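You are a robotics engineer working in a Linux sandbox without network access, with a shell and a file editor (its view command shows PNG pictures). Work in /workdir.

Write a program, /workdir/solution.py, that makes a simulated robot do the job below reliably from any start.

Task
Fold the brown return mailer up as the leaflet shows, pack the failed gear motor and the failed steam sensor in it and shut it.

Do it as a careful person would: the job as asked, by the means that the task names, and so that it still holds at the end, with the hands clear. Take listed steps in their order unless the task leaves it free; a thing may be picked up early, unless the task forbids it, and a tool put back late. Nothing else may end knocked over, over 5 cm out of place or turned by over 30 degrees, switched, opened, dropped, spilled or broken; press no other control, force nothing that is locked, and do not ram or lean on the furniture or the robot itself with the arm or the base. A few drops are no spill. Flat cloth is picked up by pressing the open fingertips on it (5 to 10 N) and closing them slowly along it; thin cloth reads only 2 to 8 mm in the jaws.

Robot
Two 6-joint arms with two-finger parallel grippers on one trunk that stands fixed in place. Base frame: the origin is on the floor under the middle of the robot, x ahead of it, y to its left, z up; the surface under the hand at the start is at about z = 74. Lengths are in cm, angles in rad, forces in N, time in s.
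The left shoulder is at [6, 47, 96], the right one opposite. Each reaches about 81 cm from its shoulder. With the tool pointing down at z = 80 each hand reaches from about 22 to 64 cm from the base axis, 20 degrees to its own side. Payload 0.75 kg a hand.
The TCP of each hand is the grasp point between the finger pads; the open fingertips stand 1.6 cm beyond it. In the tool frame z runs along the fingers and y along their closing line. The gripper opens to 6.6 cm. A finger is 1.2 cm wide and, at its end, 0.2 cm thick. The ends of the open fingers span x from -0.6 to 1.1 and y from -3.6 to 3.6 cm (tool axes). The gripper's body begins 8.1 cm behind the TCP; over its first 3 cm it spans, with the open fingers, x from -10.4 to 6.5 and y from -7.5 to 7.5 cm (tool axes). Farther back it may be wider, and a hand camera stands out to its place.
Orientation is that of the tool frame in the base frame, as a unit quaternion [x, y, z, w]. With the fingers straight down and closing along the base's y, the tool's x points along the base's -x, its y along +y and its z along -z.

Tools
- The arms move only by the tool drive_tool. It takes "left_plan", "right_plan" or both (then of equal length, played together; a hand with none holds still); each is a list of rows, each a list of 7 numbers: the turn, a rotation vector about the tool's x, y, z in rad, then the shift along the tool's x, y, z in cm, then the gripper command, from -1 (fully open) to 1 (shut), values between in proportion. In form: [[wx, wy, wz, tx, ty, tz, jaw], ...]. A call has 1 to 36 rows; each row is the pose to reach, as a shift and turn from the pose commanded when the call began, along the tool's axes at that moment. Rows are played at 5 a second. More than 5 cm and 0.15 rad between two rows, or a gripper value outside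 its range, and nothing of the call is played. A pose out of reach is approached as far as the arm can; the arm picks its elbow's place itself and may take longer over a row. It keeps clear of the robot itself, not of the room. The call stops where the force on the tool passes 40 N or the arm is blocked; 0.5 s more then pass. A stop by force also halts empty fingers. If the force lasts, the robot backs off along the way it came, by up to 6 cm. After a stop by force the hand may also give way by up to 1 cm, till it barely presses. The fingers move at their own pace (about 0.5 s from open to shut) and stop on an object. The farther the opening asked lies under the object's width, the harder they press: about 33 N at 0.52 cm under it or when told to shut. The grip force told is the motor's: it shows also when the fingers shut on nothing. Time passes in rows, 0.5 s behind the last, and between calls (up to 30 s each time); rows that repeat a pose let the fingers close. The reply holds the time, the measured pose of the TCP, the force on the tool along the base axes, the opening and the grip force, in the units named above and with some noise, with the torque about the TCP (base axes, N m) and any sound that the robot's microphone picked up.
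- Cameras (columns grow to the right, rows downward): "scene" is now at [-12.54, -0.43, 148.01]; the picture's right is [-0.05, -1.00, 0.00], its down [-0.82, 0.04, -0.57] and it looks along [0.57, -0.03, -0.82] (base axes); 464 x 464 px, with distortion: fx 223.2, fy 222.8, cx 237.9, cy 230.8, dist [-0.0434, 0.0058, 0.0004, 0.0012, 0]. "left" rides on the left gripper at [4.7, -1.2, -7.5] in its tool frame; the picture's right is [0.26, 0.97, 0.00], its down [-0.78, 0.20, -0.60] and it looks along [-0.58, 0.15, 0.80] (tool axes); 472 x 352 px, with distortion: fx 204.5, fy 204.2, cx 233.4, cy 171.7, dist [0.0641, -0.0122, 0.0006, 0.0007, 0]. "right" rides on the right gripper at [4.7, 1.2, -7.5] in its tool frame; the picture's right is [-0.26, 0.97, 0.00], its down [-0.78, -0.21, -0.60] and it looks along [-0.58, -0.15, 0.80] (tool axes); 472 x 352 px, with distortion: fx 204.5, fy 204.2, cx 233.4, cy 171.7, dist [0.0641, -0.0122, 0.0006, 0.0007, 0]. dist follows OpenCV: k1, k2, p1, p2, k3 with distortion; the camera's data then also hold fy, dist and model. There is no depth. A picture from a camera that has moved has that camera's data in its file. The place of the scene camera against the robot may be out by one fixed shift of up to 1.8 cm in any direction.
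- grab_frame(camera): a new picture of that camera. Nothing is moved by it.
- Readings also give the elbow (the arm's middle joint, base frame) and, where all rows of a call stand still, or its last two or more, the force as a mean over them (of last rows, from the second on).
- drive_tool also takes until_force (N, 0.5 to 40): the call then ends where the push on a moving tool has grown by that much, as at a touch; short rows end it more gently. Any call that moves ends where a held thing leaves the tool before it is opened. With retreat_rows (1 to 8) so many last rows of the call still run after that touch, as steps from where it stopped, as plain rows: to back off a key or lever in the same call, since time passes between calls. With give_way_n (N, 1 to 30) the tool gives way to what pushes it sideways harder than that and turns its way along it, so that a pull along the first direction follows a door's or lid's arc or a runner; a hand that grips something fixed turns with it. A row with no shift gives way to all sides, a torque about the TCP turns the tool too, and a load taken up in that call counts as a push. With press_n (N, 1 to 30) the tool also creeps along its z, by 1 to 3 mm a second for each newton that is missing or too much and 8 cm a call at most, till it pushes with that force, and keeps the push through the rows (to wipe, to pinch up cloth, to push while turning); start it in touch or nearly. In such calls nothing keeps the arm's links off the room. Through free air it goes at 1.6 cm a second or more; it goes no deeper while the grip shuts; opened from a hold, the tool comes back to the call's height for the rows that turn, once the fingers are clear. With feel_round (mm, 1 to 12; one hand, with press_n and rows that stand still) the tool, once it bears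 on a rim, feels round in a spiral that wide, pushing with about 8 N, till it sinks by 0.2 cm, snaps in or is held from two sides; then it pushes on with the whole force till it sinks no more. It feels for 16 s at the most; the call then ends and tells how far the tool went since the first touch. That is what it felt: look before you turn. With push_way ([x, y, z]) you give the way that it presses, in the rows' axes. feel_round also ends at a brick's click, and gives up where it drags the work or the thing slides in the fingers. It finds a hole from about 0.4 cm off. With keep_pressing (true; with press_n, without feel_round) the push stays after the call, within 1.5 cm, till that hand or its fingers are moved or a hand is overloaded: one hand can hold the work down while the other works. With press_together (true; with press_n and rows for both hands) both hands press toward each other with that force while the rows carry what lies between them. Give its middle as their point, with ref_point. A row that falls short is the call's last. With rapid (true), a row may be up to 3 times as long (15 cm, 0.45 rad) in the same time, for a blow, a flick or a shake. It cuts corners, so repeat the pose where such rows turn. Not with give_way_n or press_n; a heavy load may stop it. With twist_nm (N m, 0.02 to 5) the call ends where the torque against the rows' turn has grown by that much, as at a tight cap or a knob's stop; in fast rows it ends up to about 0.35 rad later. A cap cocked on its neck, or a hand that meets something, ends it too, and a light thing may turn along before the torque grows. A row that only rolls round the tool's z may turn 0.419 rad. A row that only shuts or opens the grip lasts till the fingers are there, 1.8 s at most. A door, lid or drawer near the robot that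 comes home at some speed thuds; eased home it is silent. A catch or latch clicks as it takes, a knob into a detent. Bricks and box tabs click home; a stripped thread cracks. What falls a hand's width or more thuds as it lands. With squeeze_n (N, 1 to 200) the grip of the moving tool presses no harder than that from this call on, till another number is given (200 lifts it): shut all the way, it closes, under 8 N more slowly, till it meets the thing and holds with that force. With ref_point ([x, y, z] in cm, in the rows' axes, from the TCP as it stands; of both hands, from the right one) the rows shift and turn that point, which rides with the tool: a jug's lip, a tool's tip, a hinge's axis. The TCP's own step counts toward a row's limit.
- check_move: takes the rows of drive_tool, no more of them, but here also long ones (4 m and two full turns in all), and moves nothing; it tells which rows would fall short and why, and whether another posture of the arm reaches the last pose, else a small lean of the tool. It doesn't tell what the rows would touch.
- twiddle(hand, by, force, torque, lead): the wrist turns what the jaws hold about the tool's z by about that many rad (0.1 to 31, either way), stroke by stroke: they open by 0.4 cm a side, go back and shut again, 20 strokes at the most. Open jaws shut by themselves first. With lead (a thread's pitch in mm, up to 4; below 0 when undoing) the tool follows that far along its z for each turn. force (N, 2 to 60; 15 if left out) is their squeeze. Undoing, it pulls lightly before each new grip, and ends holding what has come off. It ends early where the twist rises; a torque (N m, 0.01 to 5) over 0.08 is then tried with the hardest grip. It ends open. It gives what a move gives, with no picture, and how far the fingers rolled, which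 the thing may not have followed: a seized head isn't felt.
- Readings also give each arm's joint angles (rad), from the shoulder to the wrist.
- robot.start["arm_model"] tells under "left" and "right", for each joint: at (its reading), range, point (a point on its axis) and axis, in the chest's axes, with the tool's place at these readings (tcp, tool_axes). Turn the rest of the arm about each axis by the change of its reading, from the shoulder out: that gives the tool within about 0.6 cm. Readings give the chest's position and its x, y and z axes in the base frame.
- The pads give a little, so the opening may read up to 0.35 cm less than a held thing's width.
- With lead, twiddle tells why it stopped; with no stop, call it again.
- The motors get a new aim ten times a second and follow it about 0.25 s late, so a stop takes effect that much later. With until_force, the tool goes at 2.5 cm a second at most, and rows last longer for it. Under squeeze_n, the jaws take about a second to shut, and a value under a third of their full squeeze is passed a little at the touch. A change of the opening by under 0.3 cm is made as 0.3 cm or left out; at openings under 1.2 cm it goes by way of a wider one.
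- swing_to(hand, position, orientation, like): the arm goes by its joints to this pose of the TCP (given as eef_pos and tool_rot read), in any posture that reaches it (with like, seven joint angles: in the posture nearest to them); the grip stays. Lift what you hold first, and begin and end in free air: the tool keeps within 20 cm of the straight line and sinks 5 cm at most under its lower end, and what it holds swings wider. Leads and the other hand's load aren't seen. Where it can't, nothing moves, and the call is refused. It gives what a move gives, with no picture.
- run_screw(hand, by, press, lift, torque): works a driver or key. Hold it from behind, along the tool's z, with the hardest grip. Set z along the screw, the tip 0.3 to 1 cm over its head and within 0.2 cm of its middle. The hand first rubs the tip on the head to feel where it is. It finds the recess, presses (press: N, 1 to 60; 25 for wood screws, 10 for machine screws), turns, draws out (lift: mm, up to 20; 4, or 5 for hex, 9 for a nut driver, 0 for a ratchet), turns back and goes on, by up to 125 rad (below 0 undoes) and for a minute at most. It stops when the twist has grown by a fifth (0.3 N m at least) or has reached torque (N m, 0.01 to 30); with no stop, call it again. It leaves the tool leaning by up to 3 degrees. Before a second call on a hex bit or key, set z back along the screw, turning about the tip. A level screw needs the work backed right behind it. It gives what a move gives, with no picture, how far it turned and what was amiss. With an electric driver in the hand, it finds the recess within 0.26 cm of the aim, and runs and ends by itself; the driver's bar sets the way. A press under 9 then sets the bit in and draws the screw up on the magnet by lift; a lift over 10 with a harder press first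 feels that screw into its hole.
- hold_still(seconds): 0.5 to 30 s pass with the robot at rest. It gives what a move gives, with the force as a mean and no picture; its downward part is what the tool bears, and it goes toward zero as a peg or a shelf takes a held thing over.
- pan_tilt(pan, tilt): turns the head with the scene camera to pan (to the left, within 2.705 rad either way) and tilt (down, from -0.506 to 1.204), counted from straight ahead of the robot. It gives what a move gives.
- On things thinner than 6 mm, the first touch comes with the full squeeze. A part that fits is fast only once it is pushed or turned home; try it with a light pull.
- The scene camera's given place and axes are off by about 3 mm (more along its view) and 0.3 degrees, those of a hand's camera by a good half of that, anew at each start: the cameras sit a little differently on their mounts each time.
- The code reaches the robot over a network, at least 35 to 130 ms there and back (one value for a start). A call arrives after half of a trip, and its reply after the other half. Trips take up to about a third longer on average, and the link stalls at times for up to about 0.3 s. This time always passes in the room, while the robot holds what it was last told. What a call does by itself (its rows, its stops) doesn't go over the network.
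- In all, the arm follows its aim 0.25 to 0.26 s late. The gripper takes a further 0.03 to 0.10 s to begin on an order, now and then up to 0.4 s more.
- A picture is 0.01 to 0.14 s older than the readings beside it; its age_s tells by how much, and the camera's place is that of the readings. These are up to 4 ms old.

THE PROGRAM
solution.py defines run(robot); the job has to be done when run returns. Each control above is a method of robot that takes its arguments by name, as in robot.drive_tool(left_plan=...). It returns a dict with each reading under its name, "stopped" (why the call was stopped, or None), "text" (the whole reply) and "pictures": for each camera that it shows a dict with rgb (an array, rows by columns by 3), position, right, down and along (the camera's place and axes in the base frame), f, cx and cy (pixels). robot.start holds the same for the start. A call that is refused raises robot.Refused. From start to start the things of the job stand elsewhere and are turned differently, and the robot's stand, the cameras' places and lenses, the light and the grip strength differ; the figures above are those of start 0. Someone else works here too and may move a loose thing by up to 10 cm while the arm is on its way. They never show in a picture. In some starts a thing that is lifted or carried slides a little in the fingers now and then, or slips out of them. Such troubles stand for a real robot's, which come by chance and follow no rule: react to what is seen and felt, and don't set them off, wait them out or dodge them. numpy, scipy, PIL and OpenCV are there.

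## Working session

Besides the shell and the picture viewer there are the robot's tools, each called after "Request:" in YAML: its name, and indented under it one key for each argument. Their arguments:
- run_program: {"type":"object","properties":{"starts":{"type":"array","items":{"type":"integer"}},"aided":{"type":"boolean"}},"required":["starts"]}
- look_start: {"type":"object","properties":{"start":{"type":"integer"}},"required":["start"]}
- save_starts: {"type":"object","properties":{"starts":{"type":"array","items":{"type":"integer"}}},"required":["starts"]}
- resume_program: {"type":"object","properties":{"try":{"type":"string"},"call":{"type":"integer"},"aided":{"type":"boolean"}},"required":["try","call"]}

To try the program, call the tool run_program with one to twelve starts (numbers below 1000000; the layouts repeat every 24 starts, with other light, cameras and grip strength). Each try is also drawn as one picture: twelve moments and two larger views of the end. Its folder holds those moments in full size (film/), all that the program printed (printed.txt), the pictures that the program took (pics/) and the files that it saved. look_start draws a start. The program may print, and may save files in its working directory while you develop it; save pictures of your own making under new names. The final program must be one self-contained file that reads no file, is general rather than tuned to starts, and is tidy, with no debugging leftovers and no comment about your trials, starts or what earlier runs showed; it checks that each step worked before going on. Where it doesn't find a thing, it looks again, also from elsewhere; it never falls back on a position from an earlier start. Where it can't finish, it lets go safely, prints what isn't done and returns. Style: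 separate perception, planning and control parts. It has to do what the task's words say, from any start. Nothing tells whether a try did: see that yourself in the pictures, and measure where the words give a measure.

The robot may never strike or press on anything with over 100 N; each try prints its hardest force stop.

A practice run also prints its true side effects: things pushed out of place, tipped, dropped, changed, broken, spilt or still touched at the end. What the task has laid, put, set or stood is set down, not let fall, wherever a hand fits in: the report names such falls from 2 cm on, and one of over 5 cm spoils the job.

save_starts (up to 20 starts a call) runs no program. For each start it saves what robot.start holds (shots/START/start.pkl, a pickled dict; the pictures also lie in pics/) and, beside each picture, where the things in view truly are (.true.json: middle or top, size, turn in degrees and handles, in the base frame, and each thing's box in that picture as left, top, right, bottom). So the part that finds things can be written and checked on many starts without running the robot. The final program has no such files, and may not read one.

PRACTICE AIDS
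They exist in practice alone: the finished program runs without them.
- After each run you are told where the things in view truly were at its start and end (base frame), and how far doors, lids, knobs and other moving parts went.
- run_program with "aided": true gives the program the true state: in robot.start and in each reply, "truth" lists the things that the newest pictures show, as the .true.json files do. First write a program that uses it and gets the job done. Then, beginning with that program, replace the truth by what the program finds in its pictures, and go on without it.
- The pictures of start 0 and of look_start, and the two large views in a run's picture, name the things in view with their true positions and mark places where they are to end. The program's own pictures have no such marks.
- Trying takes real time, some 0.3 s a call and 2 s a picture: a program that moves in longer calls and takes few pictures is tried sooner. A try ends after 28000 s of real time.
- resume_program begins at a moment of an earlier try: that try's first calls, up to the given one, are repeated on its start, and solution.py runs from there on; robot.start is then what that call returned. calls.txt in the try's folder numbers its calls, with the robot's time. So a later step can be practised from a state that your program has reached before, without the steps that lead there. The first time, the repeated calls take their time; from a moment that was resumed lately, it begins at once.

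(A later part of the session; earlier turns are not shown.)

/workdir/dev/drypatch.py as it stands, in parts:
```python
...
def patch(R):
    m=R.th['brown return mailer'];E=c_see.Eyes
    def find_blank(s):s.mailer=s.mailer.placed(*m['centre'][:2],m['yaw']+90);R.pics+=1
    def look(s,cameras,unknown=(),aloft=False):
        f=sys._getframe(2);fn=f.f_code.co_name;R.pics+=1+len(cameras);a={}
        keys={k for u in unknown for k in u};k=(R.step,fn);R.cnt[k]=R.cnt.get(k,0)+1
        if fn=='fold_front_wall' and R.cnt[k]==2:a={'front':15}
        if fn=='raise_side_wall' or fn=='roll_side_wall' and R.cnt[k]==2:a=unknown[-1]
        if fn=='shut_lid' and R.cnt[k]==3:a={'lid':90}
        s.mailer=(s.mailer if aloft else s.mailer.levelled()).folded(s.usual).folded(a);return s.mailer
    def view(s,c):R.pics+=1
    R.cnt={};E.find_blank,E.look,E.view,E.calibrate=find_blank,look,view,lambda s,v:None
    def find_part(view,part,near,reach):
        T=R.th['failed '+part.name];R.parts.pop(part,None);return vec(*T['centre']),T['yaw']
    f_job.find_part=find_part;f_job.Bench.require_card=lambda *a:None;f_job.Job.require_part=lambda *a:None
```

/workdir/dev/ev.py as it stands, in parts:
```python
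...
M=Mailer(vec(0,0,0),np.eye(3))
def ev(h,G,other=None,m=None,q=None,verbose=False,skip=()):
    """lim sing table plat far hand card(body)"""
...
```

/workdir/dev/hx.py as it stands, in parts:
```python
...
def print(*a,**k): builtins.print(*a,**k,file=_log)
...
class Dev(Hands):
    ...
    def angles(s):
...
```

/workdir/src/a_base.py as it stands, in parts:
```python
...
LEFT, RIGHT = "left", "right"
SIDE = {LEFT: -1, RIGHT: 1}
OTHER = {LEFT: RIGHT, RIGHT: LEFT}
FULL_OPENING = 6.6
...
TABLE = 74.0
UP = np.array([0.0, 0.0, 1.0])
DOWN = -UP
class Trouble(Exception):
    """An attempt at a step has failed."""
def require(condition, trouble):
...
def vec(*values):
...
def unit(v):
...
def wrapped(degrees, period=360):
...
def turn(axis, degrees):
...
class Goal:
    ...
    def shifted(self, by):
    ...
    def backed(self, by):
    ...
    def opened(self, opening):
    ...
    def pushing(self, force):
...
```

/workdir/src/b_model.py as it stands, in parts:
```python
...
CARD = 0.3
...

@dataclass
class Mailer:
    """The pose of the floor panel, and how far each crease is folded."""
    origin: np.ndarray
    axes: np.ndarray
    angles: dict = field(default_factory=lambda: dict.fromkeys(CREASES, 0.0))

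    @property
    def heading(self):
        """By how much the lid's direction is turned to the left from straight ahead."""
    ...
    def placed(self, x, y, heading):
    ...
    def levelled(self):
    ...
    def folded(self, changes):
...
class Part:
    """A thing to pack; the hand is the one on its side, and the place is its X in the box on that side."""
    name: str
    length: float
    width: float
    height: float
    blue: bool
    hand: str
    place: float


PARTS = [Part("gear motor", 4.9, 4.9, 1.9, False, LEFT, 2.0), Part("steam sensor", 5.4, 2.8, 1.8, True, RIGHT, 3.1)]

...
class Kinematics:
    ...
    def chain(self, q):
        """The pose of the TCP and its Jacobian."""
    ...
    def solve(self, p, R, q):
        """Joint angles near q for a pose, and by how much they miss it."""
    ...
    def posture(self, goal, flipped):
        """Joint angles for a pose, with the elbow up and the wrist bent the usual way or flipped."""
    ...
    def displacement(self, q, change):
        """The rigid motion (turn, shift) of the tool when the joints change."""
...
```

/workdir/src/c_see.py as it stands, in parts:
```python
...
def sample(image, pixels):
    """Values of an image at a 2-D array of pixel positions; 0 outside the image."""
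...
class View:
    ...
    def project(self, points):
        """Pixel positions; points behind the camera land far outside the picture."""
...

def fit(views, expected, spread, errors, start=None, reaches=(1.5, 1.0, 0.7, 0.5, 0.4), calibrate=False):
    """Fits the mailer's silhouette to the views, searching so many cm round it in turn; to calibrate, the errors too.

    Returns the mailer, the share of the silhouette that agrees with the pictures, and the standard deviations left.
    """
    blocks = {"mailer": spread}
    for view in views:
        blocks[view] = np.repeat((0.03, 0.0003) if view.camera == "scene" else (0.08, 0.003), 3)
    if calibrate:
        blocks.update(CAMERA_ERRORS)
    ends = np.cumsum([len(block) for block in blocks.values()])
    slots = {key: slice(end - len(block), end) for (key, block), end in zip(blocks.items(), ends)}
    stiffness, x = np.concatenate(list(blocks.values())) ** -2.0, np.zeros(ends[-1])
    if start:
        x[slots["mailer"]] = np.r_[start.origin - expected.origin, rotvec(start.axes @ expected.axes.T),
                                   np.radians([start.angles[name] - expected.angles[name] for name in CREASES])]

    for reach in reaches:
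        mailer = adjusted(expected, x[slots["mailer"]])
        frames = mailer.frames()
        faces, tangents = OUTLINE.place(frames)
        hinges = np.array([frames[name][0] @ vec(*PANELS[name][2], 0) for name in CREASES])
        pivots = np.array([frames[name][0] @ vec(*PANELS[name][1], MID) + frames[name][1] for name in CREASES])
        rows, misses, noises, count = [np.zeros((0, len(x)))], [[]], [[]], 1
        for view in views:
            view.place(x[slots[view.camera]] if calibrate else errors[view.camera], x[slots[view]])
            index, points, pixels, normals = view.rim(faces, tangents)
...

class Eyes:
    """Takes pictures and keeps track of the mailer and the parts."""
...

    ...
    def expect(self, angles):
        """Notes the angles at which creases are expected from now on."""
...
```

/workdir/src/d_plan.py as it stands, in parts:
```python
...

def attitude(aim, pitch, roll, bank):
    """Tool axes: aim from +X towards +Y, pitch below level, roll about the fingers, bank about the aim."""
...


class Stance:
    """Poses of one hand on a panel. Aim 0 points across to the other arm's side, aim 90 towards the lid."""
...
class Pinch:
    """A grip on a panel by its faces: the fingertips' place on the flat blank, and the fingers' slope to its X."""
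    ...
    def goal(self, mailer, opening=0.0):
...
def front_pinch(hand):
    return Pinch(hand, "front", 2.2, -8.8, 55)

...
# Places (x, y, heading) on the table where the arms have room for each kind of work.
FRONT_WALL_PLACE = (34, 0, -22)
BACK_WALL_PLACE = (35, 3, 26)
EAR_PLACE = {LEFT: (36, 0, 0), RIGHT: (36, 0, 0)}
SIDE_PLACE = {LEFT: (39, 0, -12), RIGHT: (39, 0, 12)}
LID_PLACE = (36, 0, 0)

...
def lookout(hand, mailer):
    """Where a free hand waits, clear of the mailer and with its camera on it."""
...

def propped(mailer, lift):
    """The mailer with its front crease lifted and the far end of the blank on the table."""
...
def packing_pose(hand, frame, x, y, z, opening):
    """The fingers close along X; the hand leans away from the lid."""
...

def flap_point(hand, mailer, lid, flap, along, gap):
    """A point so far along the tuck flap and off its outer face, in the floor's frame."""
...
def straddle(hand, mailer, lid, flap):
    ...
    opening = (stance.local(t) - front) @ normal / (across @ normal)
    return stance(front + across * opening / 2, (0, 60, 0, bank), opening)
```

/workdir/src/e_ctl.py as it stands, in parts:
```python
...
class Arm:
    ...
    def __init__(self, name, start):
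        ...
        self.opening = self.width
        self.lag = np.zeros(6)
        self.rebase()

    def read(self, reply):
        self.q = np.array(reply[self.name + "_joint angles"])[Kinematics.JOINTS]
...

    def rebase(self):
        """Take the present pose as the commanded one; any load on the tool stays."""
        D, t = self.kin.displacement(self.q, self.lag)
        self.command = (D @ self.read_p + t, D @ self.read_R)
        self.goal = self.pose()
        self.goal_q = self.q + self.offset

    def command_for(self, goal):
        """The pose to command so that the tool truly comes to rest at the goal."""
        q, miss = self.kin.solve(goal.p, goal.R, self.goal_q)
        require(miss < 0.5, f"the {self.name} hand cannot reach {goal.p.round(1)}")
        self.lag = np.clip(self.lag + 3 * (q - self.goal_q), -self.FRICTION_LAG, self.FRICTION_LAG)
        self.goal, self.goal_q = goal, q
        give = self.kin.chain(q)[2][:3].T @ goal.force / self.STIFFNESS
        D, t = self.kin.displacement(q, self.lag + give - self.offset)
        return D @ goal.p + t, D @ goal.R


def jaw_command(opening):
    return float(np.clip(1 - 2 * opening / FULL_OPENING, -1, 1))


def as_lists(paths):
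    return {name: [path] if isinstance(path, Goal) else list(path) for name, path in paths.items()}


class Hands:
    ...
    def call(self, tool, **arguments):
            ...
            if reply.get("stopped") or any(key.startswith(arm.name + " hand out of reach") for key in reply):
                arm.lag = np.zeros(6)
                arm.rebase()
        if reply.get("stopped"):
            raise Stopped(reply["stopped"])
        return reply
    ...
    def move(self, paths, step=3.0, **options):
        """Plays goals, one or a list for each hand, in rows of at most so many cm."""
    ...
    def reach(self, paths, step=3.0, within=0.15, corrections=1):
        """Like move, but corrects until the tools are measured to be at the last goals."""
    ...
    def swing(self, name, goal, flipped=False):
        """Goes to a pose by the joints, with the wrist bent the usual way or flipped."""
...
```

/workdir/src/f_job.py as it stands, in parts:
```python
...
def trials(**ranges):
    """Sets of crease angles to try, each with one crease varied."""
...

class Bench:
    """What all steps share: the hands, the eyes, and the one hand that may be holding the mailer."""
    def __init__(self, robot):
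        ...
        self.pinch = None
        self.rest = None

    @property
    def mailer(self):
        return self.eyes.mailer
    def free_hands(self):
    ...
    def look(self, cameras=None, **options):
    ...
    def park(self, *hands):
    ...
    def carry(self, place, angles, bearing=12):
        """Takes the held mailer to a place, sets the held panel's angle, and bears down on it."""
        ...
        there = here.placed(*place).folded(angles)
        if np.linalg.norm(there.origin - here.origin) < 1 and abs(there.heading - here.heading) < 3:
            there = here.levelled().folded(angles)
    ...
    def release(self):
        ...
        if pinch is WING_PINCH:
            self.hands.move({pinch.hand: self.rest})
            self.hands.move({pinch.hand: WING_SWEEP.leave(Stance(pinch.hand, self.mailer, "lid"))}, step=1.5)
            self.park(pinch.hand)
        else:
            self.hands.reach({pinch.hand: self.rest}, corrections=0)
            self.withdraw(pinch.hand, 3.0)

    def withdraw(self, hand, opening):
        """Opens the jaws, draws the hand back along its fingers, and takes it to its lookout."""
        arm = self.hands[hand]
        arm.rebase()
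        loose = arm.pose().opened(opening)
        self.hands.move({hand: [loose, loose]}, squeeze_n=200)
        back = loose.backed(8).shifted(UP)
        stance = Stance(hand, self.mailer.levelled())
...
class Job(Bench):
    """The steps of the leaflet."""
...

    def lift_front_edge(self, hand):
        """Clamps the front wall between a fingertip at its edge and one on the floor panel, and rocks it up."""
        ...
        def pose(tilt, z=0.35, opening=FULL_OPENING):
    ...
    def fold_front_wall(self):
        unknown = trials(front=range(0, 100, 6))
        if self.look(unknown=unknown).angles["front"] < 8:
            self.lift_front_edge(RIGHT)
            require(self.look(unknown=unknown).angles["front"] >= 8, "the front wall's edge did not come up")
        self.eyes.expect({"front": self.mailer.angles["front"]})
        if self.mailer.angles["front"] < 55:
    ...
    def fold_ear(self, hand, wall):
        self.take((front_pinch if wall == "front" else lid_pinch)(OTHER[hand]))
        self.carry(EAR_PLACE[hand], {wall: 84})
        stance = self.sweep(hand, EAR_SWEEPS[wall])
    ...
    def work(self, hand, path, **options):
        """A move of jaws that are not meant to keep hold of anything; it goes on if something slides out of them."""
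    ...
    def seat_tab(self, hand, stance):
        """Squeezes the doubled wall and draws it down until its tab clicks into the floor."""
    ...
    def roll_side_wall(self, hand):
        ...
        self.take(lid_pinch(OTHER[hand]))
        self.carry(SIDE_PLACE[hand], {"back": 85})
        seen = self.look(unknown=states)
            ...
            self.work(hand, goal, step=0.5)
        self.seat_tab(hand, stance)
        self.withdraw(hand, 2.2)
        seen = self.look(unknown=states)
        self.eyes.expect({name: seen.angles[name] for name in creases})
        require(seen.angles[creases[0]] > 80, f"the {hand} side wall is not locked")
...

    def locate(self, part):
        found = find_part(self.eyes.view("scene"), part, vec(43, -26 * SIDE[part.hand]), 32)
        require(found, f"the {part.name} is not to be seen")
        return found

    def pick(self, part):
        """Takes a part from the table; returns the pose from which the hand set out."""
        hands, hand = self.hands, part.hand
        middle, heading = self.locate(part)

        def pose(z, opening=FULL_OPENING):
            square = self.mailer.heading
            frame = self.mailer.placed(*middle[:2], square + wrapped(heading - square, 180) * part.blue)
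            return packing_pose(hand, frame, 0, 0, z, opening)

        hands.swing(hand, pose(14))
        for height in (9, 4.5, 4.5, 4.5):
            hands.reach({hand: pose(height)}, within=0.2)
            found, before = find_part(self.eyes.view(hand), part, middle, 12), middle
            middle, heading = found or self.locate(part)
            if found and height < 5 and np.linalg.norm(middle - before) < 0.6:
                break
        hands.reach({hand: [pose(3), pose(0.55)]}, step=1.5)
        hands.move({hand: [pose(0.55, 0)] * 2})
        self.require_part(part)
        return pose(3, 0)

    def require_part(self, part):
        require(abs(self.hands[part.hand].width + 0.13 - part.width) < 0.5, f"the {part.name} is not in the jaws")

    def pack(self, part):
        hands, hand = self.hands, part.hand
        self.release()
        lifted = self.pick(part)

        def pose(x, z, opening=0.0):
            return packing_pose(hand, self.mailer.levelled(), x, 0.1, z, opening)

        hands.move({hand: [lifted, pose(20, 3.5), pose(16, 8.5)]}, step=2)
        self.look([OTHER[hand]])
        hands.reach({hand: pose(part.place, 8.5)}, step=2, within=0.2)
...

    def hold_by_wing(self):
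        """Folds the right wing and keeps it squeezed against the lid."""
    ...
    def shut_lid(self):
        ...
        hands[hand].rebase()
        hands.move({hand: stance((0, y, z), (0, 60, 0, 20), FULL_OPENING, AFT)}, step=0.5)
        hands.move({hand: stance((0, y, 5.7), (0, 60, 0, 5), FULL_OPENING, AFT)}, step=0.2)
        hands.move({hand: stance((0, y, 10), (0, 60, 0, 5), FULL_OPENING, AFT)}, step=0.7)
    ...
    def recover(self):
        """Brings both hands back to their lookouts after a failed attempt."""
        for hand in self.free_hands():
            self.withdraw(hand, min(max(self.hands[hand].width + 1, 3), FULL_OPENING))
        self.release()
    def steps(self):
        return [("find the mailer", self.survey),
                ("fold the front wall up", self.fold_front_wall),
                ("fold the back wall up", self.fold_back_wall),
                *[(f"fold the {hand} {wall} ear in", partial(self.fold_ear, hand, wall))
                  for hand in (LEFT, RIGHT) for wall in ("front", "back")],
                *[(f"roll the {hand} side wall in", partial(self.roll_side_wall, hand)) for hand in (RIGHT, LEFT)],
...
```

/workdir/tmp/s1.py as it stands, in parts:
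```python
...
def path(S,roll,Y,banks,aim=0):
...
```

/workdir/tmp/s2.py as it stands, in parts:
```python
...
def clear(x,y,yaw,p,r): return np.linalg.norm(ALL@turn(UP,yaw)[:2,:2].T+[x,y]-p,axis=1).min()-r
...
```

```bash
cd /workdir; python - <<'E'
p='src/d_plan.py';s=open(p).read()
a=s.index('EAR_PLACE = {');b=s.index('\nSURVEY')
s=s[:a]+'''FRONT_EAR_PLACE = {LEFT: (39, 0, -16), RIGHT: (39, 0, 16)}
BOX_PLACE = (36, 0, 0)
'''+s[b:]
s=s.replace('return Pinch(hand, "front", 2.2, -8.8, 55)','return Pinch(hand, "front", 2.2, -8.8, 66)')
s=s.replace("return stance(front + across * opening / 2, (0, 60, 0, bank), opening)","return stance(front + across * opening / 2, (0, np.interp(lid, (5, 45), (60, 74)), 0, bank), opening)")
open(p,'w').write(s)
p='src/f_job.py';s=open(p).read()
s=s.replace("self.carry(EAR_PLACE[hand], {wall: 84})",'self.carry(FRONT_EAR_PLACE[hand] if wall == "front" else BOX_PLACE, {wall: 84})')
s=s.replace("SIDE_PLACE[hand]","BOX_PLACE").replace("LID_PLACE","BOX_PLACE").replace("(0, 60, 0, 20)","(0, 74, 0, 20)").replace("(0, 60, 0, 5)","(0, 74, 0, 5)")
s=s.replace('''for hand in (LEFT, RIGHT) for wall in ("front", "back")],''','''for wall in ("front", "back") for hand in (LEFT, RIGHT)],''')
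s=s.replace('''        self.seat_tab(hand, stance)
        self.withdraw(hand, 2.2)
''','''        self.seat_tab(hand, stance)
        self.eyes.expect(states[-1])
        self.withdraw(hand, 2.2)
''')
s=s.replace('''            self.hands.reach({pinch.hand: self.rest}, corrections=0)
''','''            self.hands.move({pinch.hand: self.rest})
''')
s=s.replace('''        arm.rebase()
        loose = arm.pose().opened(opening)
        self.hands.move({hand: [loose, loose]}, squeeze_n=200)
''','''        if arm.goal.force.any():
            self.work(hand, arm.goal.pushing(0 * UP))
        arm.rebase()
        loose = arm.goal.opened(opening)
        self.work(hand, [loose, loose], squeeze_n=200)
''')
open(p,'w').write(s)
p='src/e_ctl.py';s=open(p).read()
a=s.index('    def rebase(self)');b=s.index('def jaw_command')
s=s[:a]+'''    def rebase(self):
        """Takes the present pose as the goal; the force that the tool exerts stays."""
        self.goal, self.goal_q = self.pose().pushing(self.goal.force), self.q + self.offset
        D, t = self.kin.displacement(self.q, self.lead())
        self.command = (D @ self.read_p + t, D @ self.read_R)

    def relax(self):
        """Notes that the robot has made the present pose the commanded one."""
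        self.goal, self.lag = self.pose(), np.zeros(6)
        self.rebase()

    def lead(self):
        """By how much the joints' aim has to lie beyond their goal, against friction and for the goal's force."""
        return self.lag + self.kin.chain(self.goal_q)[2][:3].T @ self.goal.force / self.STIFFNESS

    def command_for(self, goal):
        """The pose to command so that the tool truly comes to rest at the goal."""
        q, miss = self.kin.solve(goal.p, goal.R, self.goal_q)
        require(miss < 0.5, f"the {self.name} hand cannot reach {goal.p.round(1)}")
        self.lag = np.clip(self.lag + 3 * (q - self.goal_q), -self.FRICTION_LAG, self.FRICTION_LAG)
        self.goal, self.goal_q = goal, q
        D, t = self.kin.displacement(q, self.lead() - self.offset)
        return D @ goal.p + t, D @ goal.R


'''+s[b:]
s=s.replace('''        self.lag = np.zeros(6)
        self.rebase()

    def read''','''        self.relax()

    def read''')
s=s.replace('''                arm.lag = np.zeros(6)
                arm.rebase()
        if reply''','''                arm.relax()
        if reply''')
s=s.replace('''        arm.lag = np.zeros(6)
        arm.rebase()

    def wait''','''        arm.relax()

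    def wait''')
open(p,'w').write(s)
E
grep -n "out of reach" -r runs/*/log.txt | head -3; (S=1 C=0 python dev/dry2.py 0,1,2,3,4,5,6,7,8,9,10,11 > tmp/d0.txt &  S=1 C=0 python dev/dry2.py 12,13,14,15,16,17,18,19,20,21,22,23 > tmp/d1.txt; wait); cat tmp/d0.txt tmp/d1.txt
```

```text
runs/008_start23/log.txt:5:  !! 7 ["right hand out of reach, approached as far as the arm can: row 7 (row 7: the arm would meet the robot's body; short by 0.8 cm and 0.0 rad)"]
runs/008_start23/log.txt:7:  !! 9 ["right hand out of reach, approached as far as the arm can: row 1 (row 1: the arm would meet the robot's body; short by 2.9 cm and 0.017 rad)"]
runs/008_start23/log.txt:9:  !! 10 ["right hand out of reach, approached as far as the arm can: row 1 (row 1: the arm would meet the robot's body; short by 2.4 cm and 0.017 rad)"]
2 TROUBLE fold the front wall up the left hand cannot reach [44.   0.1 77. ] ['fold_front_wall:207', 'scoop_front_wall:168']
4 TROUBLE fold the front wall up the left hand cannot reach [39.  -9.5 77. ] ['fold_front_wall:207', 'scoop_front_wall:168']
5 TROUBLE fold the front wall up the left hand cannot reach [43.6 -0.9 77. ] ['fold_front_wall:207', 'scoop_front_wall:168']
6 TROUBLE pack the steam sensor no posture of the arm reaches [ 43.7 -25.9  89.6] ['pack:380', 'pick:362']
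7 TROUBLE pack the steam sensor the right hand cannot reach [ 44.1 -22.4  78.8] ['pack:385']
8 TROUBLE pack the steam sensor no posture of the arm reaches [ 30.  -30.1  89.6] ['pack:380', 'pick:362']
9 TROUBLE fold the front wall up the left hand cannot reach [38.7 -9.3 76.5] ['fold_front_wall:207', 'scoop_front_wall:169']
10 TROUBLE pack the steam sensor the right hand cannot reach [ 35.  -26.   78.9] ['pack:385']
== find the mailer
    c SENSOR 0.3[0]
== fold the front wall up
    r PLAT 0.3[0,1,3,4,6,7,8,9,10,11]; LIM2 10.6[0,1,3,6,7,8,10,11]
== fold the back wall up
    l LIM6 13.8[0,1,3,6,7,8,10,11]; MOTOR 0.0[0,1,6,7,10,11]
== fold the right front ear in
    r SENSOR 0.6[0]
== fold the left back ear in
    r FAR 2.3[0,1,3,6,7,8,10,11]
== fold the right back ear in
    r SENSOR 0.0[0,3]
== fold the front wall up
    l LIM2 0.1[1,2,3,4,5,7,8,9,10,11]
== fold the left front ear in
    l MOTOR 0.0[1]
== roll the right side wall in
    r SENSOR 0.5[1,8,10,11]
== roll the left side wall in
    l MOTOR 0.0[1,7,10,11]
== pack the steam sensor
    r LIM6 6.1[1,11]; FAR 1.9[7]; SING 13.1[1,11]
== pack the gear motor
    l SING 11.7[3,10]
== find the mailer
    r JUMP 4.1[11]
12 TROUBLE pack the steam sensor the right hand cannot reach [ 44.2 -23.   78.8] ['pack:385']
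13 TROUBLE fold the front wall up the right hand cannot reach [31.   2.2 85.9] ['fold_front_wall:203', 'lift_front_edge:152']
14 TROUBLE pack the steam sensor the right hand cannot reach [ 37.3 -23.7  78.8] ['pack:385']
15 TROUBLE pack the steam sensor the right hand cannot reach [ 33.  -25.2  78.7] ['pack:385']
16 TROUBLE pack the steam sensor the right hand cannot reach [ 50.3 -22.6  78.7] ['pack:385']
18 TROUBLE pack the steam sensor the right hand cannot reach [ 43.9 -28.4  78.7] ['pack:385']
== fold the front wall up
    r PLAT 0.0[12,14,15,16,17,18,19,20,21,22,23]; LIM2 0.0; JUMP 0.8[15]
    l LIM2 2.7[12,22]; SING 8.3[16,18,19]
== fold the back wall up
    l LIM6 13.8[12,14,15,16,17,18,19,20,21,22,23]; MOTOR 0.0[12,14,16,18,19,20,22,23]
== fold the left back ear in
    r FAR 2.3[12,14,15,16,17,18,19,20,21,22,23]
== roll the right side wall in
    r SENSOR 0.1[14,15,17,23]
== find the mailer
    c MOTOR 0.3[15]
== fold the front wall up
    c MOTOR 0.3[15]
== fold the right front ear in
    r SENSOR 0.2[15,17]
== pack the steam sensor
    r SING 13.1[15]; FAR -0.9[16,20,21]; LIM6 3.9[16,21]
== find the mailer
    l JUMP 2.9[16,19]
    r JUMP 3.8[17]
== roll the left side wall in
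    l MOTOR 0.1[18,19,20,22,23]
== fold the left front ear in
    l MOTOR 0.1[20]
== fold the left back ear in
    l MOTOR 0.8[20]
```

```bash
cd /workdir; C=0 python dev/dry2.py 0,1,6,12,13,15,16,17,23 "front wall"; python - <<'E'
import json,glob
for n in range(24):
    th={x['name']:x for f in glob.glob(f'/workdir/shots/{n}/pics/*scene*.true.json') for x in json.load(open(f))['things']}
    m=th['brown return mailer'];print(n,m['centre'][:2],m['yaw']+90,th['failed gear motor']['centre'][:2],th['failed steam sensor']['centre'][:2],th['failed steam sensor']['yaw'])
E
```

```text
6 TROUBLE pack the steam sensor no posture of the arm reaches [ 43.7 -25.9  89.6] ['pack:380', 'pick:362']
12 TROUBLE pack the steam sensor the right hand cannot reach [ 44.2 -23.   78.8] ['pack:385']
13 TROUBLE fold the front wall up the right hand cannot reach [31.   2.2 85.9] ['fold_front_wall:203', 'lift_front_edge:152']
15 TROUBLE pack the steam sensor the right hand cannot reach [ 33.  -25.2  78.7] ['pack:385']
16 TROUBLE pack the steam sensor the right hand cannot reach [ 50.3 -22.6  78.7] ['pack:385']
== fold the front wall up
   lift_front_edge:136<fold_front_wall:203 r PLAT 1.0[0,1,12,17,23]; LIM2 9.3[15,17]
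   lift_front_edge:137<fold_front_wall:203 r PLAT 0.7[0,1,12,17,23]; LIM2 8.6[15,17]
   lift_front_edge:138<fold_front_wall:203 r PLAT 0.7[0,1,12,17,23]; LIM2 8.6[15,17]
   lift_front_edge:144<fold_front_wall:203 r PLAT 0.7[0,1,12,17,23]; LIM2 8.6[15,17]
   lift_front_edge:146<fold_front_wall:203 r PLAT 1.3[0,1,12,17]; LIM2 7.8[13,15,17]
   lift_front_edge:148<fold_front_wall:203 r LIM2 0.0[0,6,13,15,16,17]
   lift_front_edge:152<fold_front_wall:203 r LIM2 0.0[0,6,15,16]
   scoop_front_wall:167<fold_front_wall:207 r PLAT 0.8[0,1,12,17]
   scoop_front_wall:171<fold_front_wall:207 r PLAT 0.1[0,1,12,17,23]
   scoop_front_wall:172<fold_front_wall:207 r PLAT 0.0[0,1,12,17,23]
   scoop_front_wall:173<fold_front_wall:207 r PLAT 0.0[0,1,12,17,23]
   scoop_front_wall:178<fold_front_wall:207 r PLAT 0.0[0,1,12,17,23]
   carry:62<fold_front_wall:210 r PLAT 3.0[0,1,6,12,15,16,17,23]
   carry:65<fold_front_wall:210 r PLAT 2.4[0,1,6,12,15,16,17,23]
   bear:69<carry:66 r PLAT 2.4[0,1,6,12,15,16,17,23]
   overfold:192<fold_front_wall:213 r LIM2 12.3[0,1,6,12,15,16,17,23]
   scoop_front_wall:168<fold_front_wall:207 l LIM2 11.2[1,12]; SING 11.5[16]
   scoop_front_wall:169<fold_front_wall:207 l LIM2 10.4[1,12]; SING 11.6[16]
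   scoop_front_wall:170<fold_front_wall:207 l LIM2 10.4[1,12]; SING 11.7[16]
   scoop_front_wall:183<fold_front_wall:207 l LIM2 11.5[1,12]; SING 11.4[16]
   lift_front_edge:134<fold_front_wall:203 c MOTOR 0.3[15]
   lift_front_edge:136<fold_front_wall:203 c MOTOR 0.3[15]
   lift_front_edge:137<fold_front_wall:203 c MOTOR 0.3[15]
   lift_front_edge:138<fold_front_wall:203 c MOTOR 0.3[15]
   lift_front_edge:144<fold_front_wall:203 c MOTOR 0.3[15]
   lift_front_edge:146<fold_front_wall:203 c MOTOR 0.3[15]
   lift_front_edge:148<fold_front_wall:203 c MOTOR 0.3[15]
   lift_front_edge:152<fold_front_wall:203 c MOTOR 0.3[15]
   park:33<lift_front_edge:154 c MOTOR 0.3[15]
   park:33<lift_front_edge:154 r JUMP 0.8[15]; LIM2 12.8[16]
   scoop_front_wall:167<fold_front_wall:207 c MOTOR 0.3[15]
   scoop_front_wall:168<fold_front_wall:207 c MOTOR 0.3[15]
   scoop_front_wall:169<fold_front_wall:207 c MOTOR 0.3[15]
   scoop_front_wall:170<fold_front_wall:207 c MOTOR 0.3[15]
   scoop_front_wall:171<fold_front_wall:207 c MOTOR 0.3[15]
   scoop_front_wall:172<fold_front_wall:207 c MOTOR 0.3[15]
   scoop_front_wall:173<fold_front_wall:207 c MOTOR 0.3[15]
   scoop_front_wall:178<fold_front_wall:207 c MOTOR 0.3[15]
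   scoop_front_wall:181<fold_front_wall:207 c MOTOR 0.3[15]
   scoop_front_wall:183<fold_front_wall:207 c MOTOR 0.3[15]
   carry:61<fold_front_wall:210 c MOTOR 0.3[15]
   carry:62<fold_front_wall:210 c MOTOR 0.3[15]
   scoop_front_wall:167<fold_front_wall:207 l SING 13.5[16]
   lift_front_edge:134<fold_front_wall:203 r LIM2 11.9[17]; PLAT 1.9[17]
   scoop_front_wall:181<fold_front_wall:207 r PLAT 1.9[17]
0 [35.2, 4.8] -18.0 [50.8, 24.3] [43.7, -23.4] -54.0
1 [35.2, -6.2] -19.0 [36.1, 24.7] [37.8, -33.8] 15.0
2 [39.8, -1.9] -31.0 [48.8, 31.7] [36.8, -23.9] -167.0
3 [37.6, 1.9] -32.0 [36.0, 37.5] [46.6, -24.3] 0.0
4 [35.3, -12.4] -19.0 [52.3, 30.8] [49.6, -34.3] -114.0
5 [39.4, -3.0] -30.0 [36.5, 29.2] [39.0, -26.2] 38.0
6 [35.3, 1.1] 16.0 [51.0, 27.5] [44.0, -25.7] -152.0
7 [36.1, -1.0] -32.0 [38.6, 28.4] [52.6, -24.5] 63.0
8 [38.1, -0.3] -27.0 [45.2, 25.7] [30.3, -29.9] -142.0
9 [35.2, -12.4] -15.0 [34.2, 28.9] [41.9, -31.8] 62.0
10 [37.6, -3.4] -27.0 [35.4, 32.6] [33.8, -35.2] 80.0
11 [34.9, -4.1] -28.0 [35.2, 28.3] [38.8, -34.0] -171.0
12 [35.2, -0.9] -31.0 [46.3, 26.9] [51.3, -25.1] 54.0
13 [35.2, 7.8] 29.0 [39.9, 37.0] [54.2, -21.8] 145.0
14 [35.9, -1.8] 21.0 [41.9, 29.2] [39.4, -28.2] -93.0
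15 [38.3, 6.3] -14.0 [44.4, 28.9] [32.5, -26.4] -128.0
16 [33.5, 4.6] 31.0 [45.1, 32.5] [54.2, -23.0] -141.0
17 [33.5, 5.2] -38.0 [42.6, 32.7] [39.1, -26.2] -169.0
18 [38.1, -5.7] 38.0 [40.2, 32.2] [48.3, -32.3] 42.0
19 [36.6, -2.9] 36.0 [39.3, 31.7] [49.4, -33.2] -49.0
20 [34.2, -13.4] 15.0 [38.8, 24.7] [57.9, -24.9] -13.0
21 [36.6, -8.6] 4.0 [44.3, 33.8] [56.5, -33.4] -172.0
22 [38.2, -2.6] -30.0 [40.6, 31.2] [44.1, -28.6] 93.0
23 [35.1, -1.9] 8.0 [39.5, 29.3] [30.6, -28.9] -89.0
```

```bash
cd /workdir; cat > tmp/s8.py <<'E'
import sys;sys.path.insert(0,'/workdir/dev')
from ev import *
print('lim sing table plat far hand card')
for pl in [(x,y,h) for x in(35,36.5) for y in(-8,-4,0) for h in(5,15,25)]:
    m=M.placed(*pl);S=Stance(RIGHT,m);B=Stance(LEFT,m)
    pose=lambda tilt,z=0.35,w=6.6:S((2.8,-4.4,z),(0,88,0,-tilt),w,AFT)
    A=[pose(-2,4),pose(0),pose(14,w=6.2),pose(30,w=6.2),pose(30,w=6.2).opened(6.6).shifted(3*UP).backed(1)]
    sc=lambda y,z:S((2.8,y,z),(0,78,0,4),6.6,FORE);C=[sc(-11.4,4),sc(-11.2,0.4),sc(-9,3),sc(-6.2,4.2)]
    t=B((3,2.4,0.9),(-10,55))
    O=[FIRST_PINCH.goal(m.folded({'front':a})) for a in(85,110,130,144)]
    print(pl,'lift',ev(RIGHT,A)[[0,1,3]],'scoop',ev(RIGHT,C,t)[[0,1,3,5]],'thumb',ev(LEFT,[t])[:2],'over',ev(RIGHT,O)[:4])
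E
python tmp/s8.py
```

```text
lim sing table plat far hand card
(35, -8, 5) lift [25.6 40.3  2.8] scoop [42.4 24.9  2.1  1.5] thumb [19.6 34.9] over [ 5.6 31.2  1.1  5.7]
(35, -8, 15) lift [24.3 39.8  3.4] scoop [42.7 26.4  3.   1.5] thumb [22.6 25.8] over [-4.2 32.9  1.1  6.5]
(35, -8, 25) lift [22.9 39.8  4.4] scoop [42.  29.   4.3  1.5] thumb [24.8 17.5] over [-37.5  35.5   1.1   7.5]
(35, -4, 5) lift [20.7 44.9  2.8] scoop [38.4 28.9  2.1  1.5] thumb [24.3 33.1] over [-6.2 34.9  1.1  5.7]
(35, -4, 15) lift [19.1 44.3  3.4] scoop [38.7 29.9  3.   1.5] thumb [27.1 24.1] over [-36.1  36.1   1.1   6.5]
(35, -4, 25) lift [17.5 44.2  4.4] scoop [37.7 32.1  4.3  1.5] thumb [29.1 15.5] over [-79.4  38.5   1.1   7.5]
(35, 0, 5) lift [14.6 50.1  2.8] scoop [33.9 33.4  2.1  1.5] thumb [28.2 32.3] over [-31.4  39.1   1.1   5.7]
(35, 0, 15) lift [12.6 49.3  3.4] scoop [33.8 34.   3.   1.5] thumb [30.9 23.6] over [-76.8  40.    1.1   6.5]
(35, 0, 25) lift [10.5 49.   4.4] scoop [32.8 35.8  4.3  1.5] thumb [32.9 15.2] over [-78.2  42.1   1.1   7.5]
(36.5, -8, 5) lift [24.  41.4  4.3] scoop [41.4 26.2  3.6  1.5] thumb [18. 37.] over [ 2.5 32.4  1.1  7. ]
(36.5, -8, 15) lift [22.6 41.   4.9] scoop [41.6 27.7  4.5  1.5] thumb [21.2 27.7] over [-22.9  34.2   1.1   7.8]
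(36.5, -8, 25) lift [21.2 41.1  5.9] scoop [40.6 30.4  5.8  1.5] thumb [23.6 19.3] over [-51.6  36.9   1.1   8.9]
(36.5, -4, 5) lift [19.  46.   4.3] scoop [37.4 30.1  3.6  1.5] thumb [22.8 34.9] over [-25.2  36.    1.1   7. ]
(36.5, -4, 15) lift [17.3 45.5  4.9] scoop [37.3 31.2  4.5  1.5] thumb [25.8 25.8] over [-101.8   37.4    1.1    7.8]
(36.5, -4, 25) lift [15.5 45.4  5.9] scoop [36.3 33.5  5.8  1.5] thumb [28.  17.1] over [-76.3  39.9   1.1   8.9]
(36.5, 0, 5) lift [12.5 51.3  4.3] scoop [32.9 34.5  3.6  1.5] thumb [26.8 34. ] over [-103.3   40.2    1.1    7. ]
(36.5, 0, 15) lift [10.3 50.5  4.9] scoop [32.4 35.3  4.5  1.5] thumb [29.6 25.2] over [-93.1  41.3   1.1   7.8]
(36.5, 0, 25) lift [ 7.9 50.2  5.9] scoop [31.4 37.2  5.8  1.5] thumb [31.8 16.6] over [-79.6  43.5   1.1   8.9]
```

```bash
cd /workdir; C=0 S=1 python dev/dry2.py 23 >/dev/null; python - <<'E'
import pickle,numpy as np
L=pickle.load(open('/workdir/tmp/low.pkl','rb'))
for k,P in L.items():
    for sg in(1,-1):
        Q=P[P[:,1]*sg>18]
        if len(Q):print(k,sg,'x',Q[:,0].min(),Q[:,0].max(),'ymax',(Q[:,1]*sg).max())
E
```

```text
fold the back wall up 1 x 24.0 41.0 ymax 32.0
fold the left front ear in 1 x 34.0 40.0 ymax 24.0
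fold the right front ear in -1 x 34.0 40.0 ymax 24.0
fold the left back ear in 1 x 41.0 47.0 ymax 22.0
fold the right back ear in -1 x 41.0 47.0 ymax 22.0
roll the right side wall in -1 x 33.0 36.0 ymax 24.0
roll the left side wall in 1 x 33.0 36.0 ymax 24.0
pack the gear motor 1 x 38.0 40.0 ymax 34.0
pack the steam sensor -1 x 26.0 35.0 ymax 30.0
```

```bash
cd /workdir; python - <<'E'
p='src/b_model.py';s=open(p).read()
s=s.replace('''    """A thing to pack; the hand is the one on its side, and the place is its X in the box on that side."""''','''    """A thing to pack, and the X of its place in the box."""''')
s=s.replace("    hand: str\n    place: float","    place: float")
s=s.replace('''PARTS = [Part("gear motor", 4.9, 4.9, 1.9, False, LEFT, 2.0), Part("steam sensor", 5.4, 2.8, 1.8, True, RIGHT, 3.1)]''','''PARTS = [Part("gear motor", 4.9, 4.9, 1.9, False, -2.0), Part("steam sensor", 5.4, 2.8, 1.8, True, 3.1)]''')
open(p,'w').write(s)

p='src/d_plan.py';s=open(p).read()
s=s.replace("FRONT_WALL_PLACE = (34, 0, -22)","BLANK_PLACE = (35.5, -6, 20)\nFRONT_WALL_PLACE = (34.5, -3, -20)")
s=s.replace("BOX_PLACE = (36, 0, 0)\n","BOX_PLACE = (36, 0, 0)\nWORK_AREA, ASIDE = 36, 39\n")
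s=s.replace('''def propped(''','''def nearer_hand(point):
    return LEFT if point[1] > 0 else RIGHT


def is_at(mailer, place, distance, degrees):
    return np.linalg.norm(mailer.origin[:2] - place[:2]) < distance and abs(mailer.heading - place[2]) < degrees


def search_poses(hand):
    """Poses from which a hand's camera sees its side of the table."""
    return [Stance(hand, table_frame((x, -y * SIDE[hand]), 0))((0, 0, 16), (0, 85), FULL_OPENING)
            for x, y in ((44, 42), (54, 40), (35, 42), (44, 54))]


def propped(''')
s=s.replace('''def flap_point(''','''def picking_frame(kin, hand, part, middle, heading):
    """The frame in which the packing pose takes a part by its width, with the wrist far from its limits."""
    def wrist_turn(frame):
        try:
            return abs(kin.posture(packing_pose(hand, frame, 0, 0, 5, 0), False)[5] + 1.3)
        except Trouble:
            return np.inf

    headings = (heading, heading + 180) if part.length > part.width else (0, -40 * SIDE[hand])
    return min((table_frame(middle, heading) for heading in headings), key=wrist_turn)


def flap_point(''')
s=s.replace('''def attitude(''','''def table_frame(point, heading):
    return Mailer(vec(*point[:2], TABLE), turn(UP, heading - 90))


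def attitude(''')
open(p,'w').write(s)

p='src/c_see.py';s=open(p).read()
s=s.replace('''def fit(views, expected, spread, errors, start=None, reaches''','''def fit(views, expected, spread, errors, reaches''')
a=s.index('    if start:\n');b=s.index('\n    for reach in reaches:')
s=s[:a]+s[b:]
s=s.replace('''class Eyes:''','''def lies_in_box(view, mailer, part):
    """Whether something that is not card covers the part's place on the floor of the box."""
    x, y = np.meshgrid(np.linspace(-0.3, 0.3, 9) * part.width + part.place, np.linspace(-0.3, 0.3, 9) * part.length)
    pixels = view.project(mailer.origin + np.dstack([x, y, np.full_like(x, CARD + part.height)]) @ mailer.axes.T)
    card = sample(view.card, pixels)[sample(view.clear, pixels) > 0.99]
    return len(card) > 10 and np.mean(card < 0) > 0.4


class Eyes:''')
open(p,'w').write(s)

p='src/f_job.py';s=open(p).read()
s=s.replace('''        self.rest = None

''','''        self.rest = None
        self.load = None

''',1)
s=s.replace("if np.linalg.norm(there.origin - here.origin) < 1 and abs(there.heading - here.heading) < 3:","if is_at(here, place, 1.2, 3):")
s=s.replace('''    def lift_front_edge(self''','''    def slide_blank(self):
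        """Draws the flat blank along the table under two fingertips, to where both hands get at its front wall."""
        for _ in range(3):
            here = self.look(unknown=trials(front=range(0, 100, 6))).levelled()
            if is_at(here, BLANK_PLACE, 1.5, 6):
                return
            hand, there = nearer_hand(here.origin + (0, -4, 0)), here.placed(*BLANK_PLACE)

            def pose(mailer, z):
                return Stance(hand, mailer)((2, 0.8, z), (0, 72), 5.0)

            self.hands.reach({hand: [pose(here, 9), pose(here, 1.5)]}, within=0.4)
            self.hands.move({hand: pose(here, 0.5).pushing(14 * DOWN)}, step=0.4)
            pull = 14 * DOWN + 5 * unit(pose(there, 0).p - pose(here, 0).p)
            self.hands.move({hand: [pose(there, 0.5).pushing(pull), pose(there, 0.5).pushing(14 * DOWN)]}, step=1.2)
            self.eyes.mailer = there
            self.hands.move({hand: [pose(there, 1.5), pose(there, 8), lookout(hand, there)],
                             OTHER[hand]: lookout(OTHER[hand], there)})
        raise Trouble("the blank does not follow the fingers")

    def lift_front_edge(self''')
s=s.replace('''        unknown = trials(front=range(0, 100, 6))
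        if self.look(unknown=unknown).angles["front"] < 8:
''','''        unknown = trials(front=range(0, 100, 6))
        if self.look(unknown=unknown).angles["front"] < 55:
            self.slide_blank()
        if self.mailer.angles["front"] < 8:
''')
a=s.index('    def locate(self');b=s.index('    def hold_by_wing')
s=s[:a]+'''    def locate(self, part):
        """The middle and heading of a part on the table; the hands go looking if the head does not see it."""
        def sighting(camera):
            return find_part(self.eyes.view(camera), part, vec(44, 0), 55)

        found, usual = sighting("scene"), LEFT if part.place < 0 else RIGHT
        for hand in (usual, OTHER[usual]):
            if not found:
                for pose in search_poses(hand):
                    self.hands.move({hand: pose}, step=4)
                    found = sighting(hand) or sighting("scene")
                    if found:
                        break
                self.park(hand)
        require(found, f"the {part.name} is not to be seen")
        return found

    def pick(self, part, middle, heading):
        """Takes a part from the table and lifts it a little."""
        hands, hand = self.hands, nearer_hand(middle)
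        frame = picking_frame(hands[hand].kin, hand, part, middle, heading)
        hands.swing(hand, packing_pose(hand, frame, 0, 0, 15, FULL_OPENING))
        for height in (10, 4.5, 4.5, 4.5):
            hands.reach({hand: packing_pose(hand, frame, 0, 0, height, FULL_OPENING)}, within=0.3)
            found = find_part(self.eyes.view(hand), part, frame.origin, 14)
            require(found, f"the {part.name} is no longer where it was")
            before, turned = frame, wrapped(found[1] - frame.heading, 180) if part.length > part.width else 0
            frame = table_frame(found[0], frame.heading + turned)
            if height < 5 and np.linalg.norm(frame.origin - before.origin) < 0.7 and abs(turned) < 10:
                break
        grasp = packing_pose(hand, frame, 0, 0, 0.55, FULL_OPENING)
        hands.reach({hand: [grasp.shifted(2.5 * UP), grasp]}, step=1.5)
        hands.move({hand: [grasp.opened(0)] * 2})
        self.load = Load(part, hand, grasp.opened(0))
        self.require_load()
        hands.move({hand: self.load.grasp.shifted(1.3 * UP)})

    def require_load(self):
        part = self.load.part
        require(abs(self.hands[self.load.hand].width + 0.13 - part.width) < 0.5, f"the {part.name} is not in the jaws")

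    def set_down(self, goal, clearance):
        """Lowers the load to a goal, lets go of it and rises clear."""
        hands, hand = self.hands, self.load.hand
        hands.reach({hand: goal.shifted(1.2 * UP)}, step=1.5)
        hands.move({hand: goal}, step=0.4)
        self.require_load()
        loose, self.load = goal.opened(self.load.part.width + 0.7), None
        hands.move({hand: [loose] * 2})
        hands.move({hand: loose.shifted(clearance * UP)})

    def put_aside(self):
        """Sets the load down on the table beside the work."""
        hand, grasp = self.load.hand, self.load.grasp
        goal = replace(grasp, p=vec(np.clip(grasp.p[0], 40, 48), -ASIDE * SIDE[hand], grasp.p[2]))
        here = self.hands[hand].goal
        height = TABLE + 10 if abs(here.p[1]) < 16 else here.p[2]
        self.hands.move({hand: [pose.shifted((height - pose.p[2]) * UP) for pose in (here, goal)]}, step=2)
        self.set_down(goal, 12)
        self.hands.swing(hand, lookout(hand, self.mailer))

    def make_room(self, part):
        middle, heading = self.locate(part)
        if abs(middle[1]) < WORK_AREA:
            self.pick(part, middle, heading)
            self.put_aside()

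    def pack(self, part):
        self.pick(part, *self.locate(part))
        hands, hand = self.hands, self.load.hand
        place = part.place * SIDE[hand]

        def pose(x, z):
            return packing_pose(hand, self.mailer.levelled(), x, 0.1, z, 0)

        hands.move({hand: pose(18, 2.2)}, step=2)
        self.look([OTHER[hand]])
        self.require_load()
        hands.reach({hand: [pose(15, 8.2), pose(place, 8.2)]}, step=2, within=0.2)
        self.require_load()
        self.set_down(pose(place, 0.8), 9)
        hands.move({hand: pose(place, 10).opened(FULL_OPENING)})
        packed = lies_in_box(self.eyes.view(hand), self.mailer, part)
        hands.move({hand: pose(22, 14).opened(FULL_OPENING)})
        hands.swing(hand, lookout(hand, self.mailer))
        require(packed, f"the {part.name} is not to be seen in the box")

'''+s[b:]
s=s.replace('''        for hand in self.free_hands():
            self.withdraw(hand''','''        if self.load and abs(self.hands[self.load.hand].width - self.load.part.width) < 1:
            self.put_aside()
        self.load = None
        for hand in self.free_hands():
            self.withdraw(hand''')
s=s.replace('''                ("fold the front wall up"''','''                *[(f"move the {part.name} out of the way", partial(self.make_room, part)) for part in PARTS],
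                ("fold the front wall up"''')
s=s.replace('''class Bench:''','''@dataclass
class Load:
    """A part in the jaws of a hand, and the pose in which it was taken from the table."""
    part: Part
    hand: str
    grasp: Goal


class Bench:''')
open(p,'w').write(s)

p='dev/drypatch.py';s=open(p).read()
s=s.replace("T=R.th['failed '+part.name];R.parts.pop(part,None);return vec(*T['centre']),T['yaw']","T=R.th['failed '+part.name];R.parts.pop(part,None);return vec(*T['centre']),T['yaw']")
s=s.replace("f_job.Job.require_part=lambda *a:None","""f_job.Job.require_load=lambda *a:None;f_job.lies_in_box=lambda *a:True
    if not hasattr(f_job.Job,'sd'):f_job.Job.sd=f_job.Job.set_down
    def sd(s,goal,c):
        p=s.load.part;s.sd(goal,c);R.th['failed '+p.name]['centre']=list(goal.tip)
        if abs(goal.p[1])>20:R.parts[p]=goal.tip
    f_job.Job.set_down=sd""")
open(p,'w').write(s)
E
cat > dev/dall <<'E'
#!/bin/bash
cd /workdir; export S=${S-1} C=${C-0}
python dev/dry2.py 0,1,2,3,4,5,6,7,8,9,10,11 "$@" > tmp/d0.txt 2>&1 &  python dev/dry2.py 12,13,14,15,16,17,18,19,20,21,22,23 "$@" > tmp/d1.txt 2>&1; wait; cat tmp/d0.txt tmp/d1.txt
E
chmod +x dev/dall; dev/dall
```

```text
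2 TROUBLE move the steam sensor out of the way the right hand cannot reach [ 40.  -39.   77.4] ['make_room:443', 'put_aside:435']
== find the mailer
    c SENSOR 0.3[0]
== fold the front wall up
    r PLAT 2.7[0,1,3,4,5,6,7,8,9,10,11]; LIM2 13.9[0,1,3,4,5,6,7,8,9,10,11]
== fold the back wall up
    l LIM6 13.8[0,1,3,4,5,6,7,8,9,10,11]
== fold the left back ear in
    r FAR 2.3[0,1,3,4,5,6,7,8,9,10,11]
== move the steam sensor out of the way
    r LIM6 1.2[3,11]; FAR -0.2[4,7]; LIM2 12.9[7]; SING 13.9[11]
== pack the steam sensor
    r FAR 1.1[3]
== find the mailer
    r JUMP 4.1[11]
17 TROUBLE move the steam sensor out of the way the right hand cannot reach [ 40.  -39.   85.7] ['make_room:443', 'put_aside:436', 'set_down:427']
== move the steam sensor out of the way
    r FAR -9.0[12,13,16,18,20,21]; LIM2 3.9[16,21]; LIM6 0.0[17]; SING 13.8[17]
== fold the front wall up
    r PLAT 2.7[12,13,14,15,16,18,19,20,21,22,23]; LIM2 13.9[12,13,14,15,16,18,19,20,21,22,23]; HAND 2.3[15]
== fold the back wall up
    l LIM6 13.8[12,13,14,15,16,18,19,20,21,22,23]
== fold the left back ear in
    r FAR 2.3[12,13,14,15,16,18,19,20,21,22,23]
== fold the front wall up
    l HAND 1.2[13,15]
== find the mailer
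    c MOTOR 0.3[15]
    l JUMP 2.9[16,19]
== pack the steam sensor
    r FAR -0.1[16,18,21]
== find the mailer
    r JUMP 3.8[17]
```

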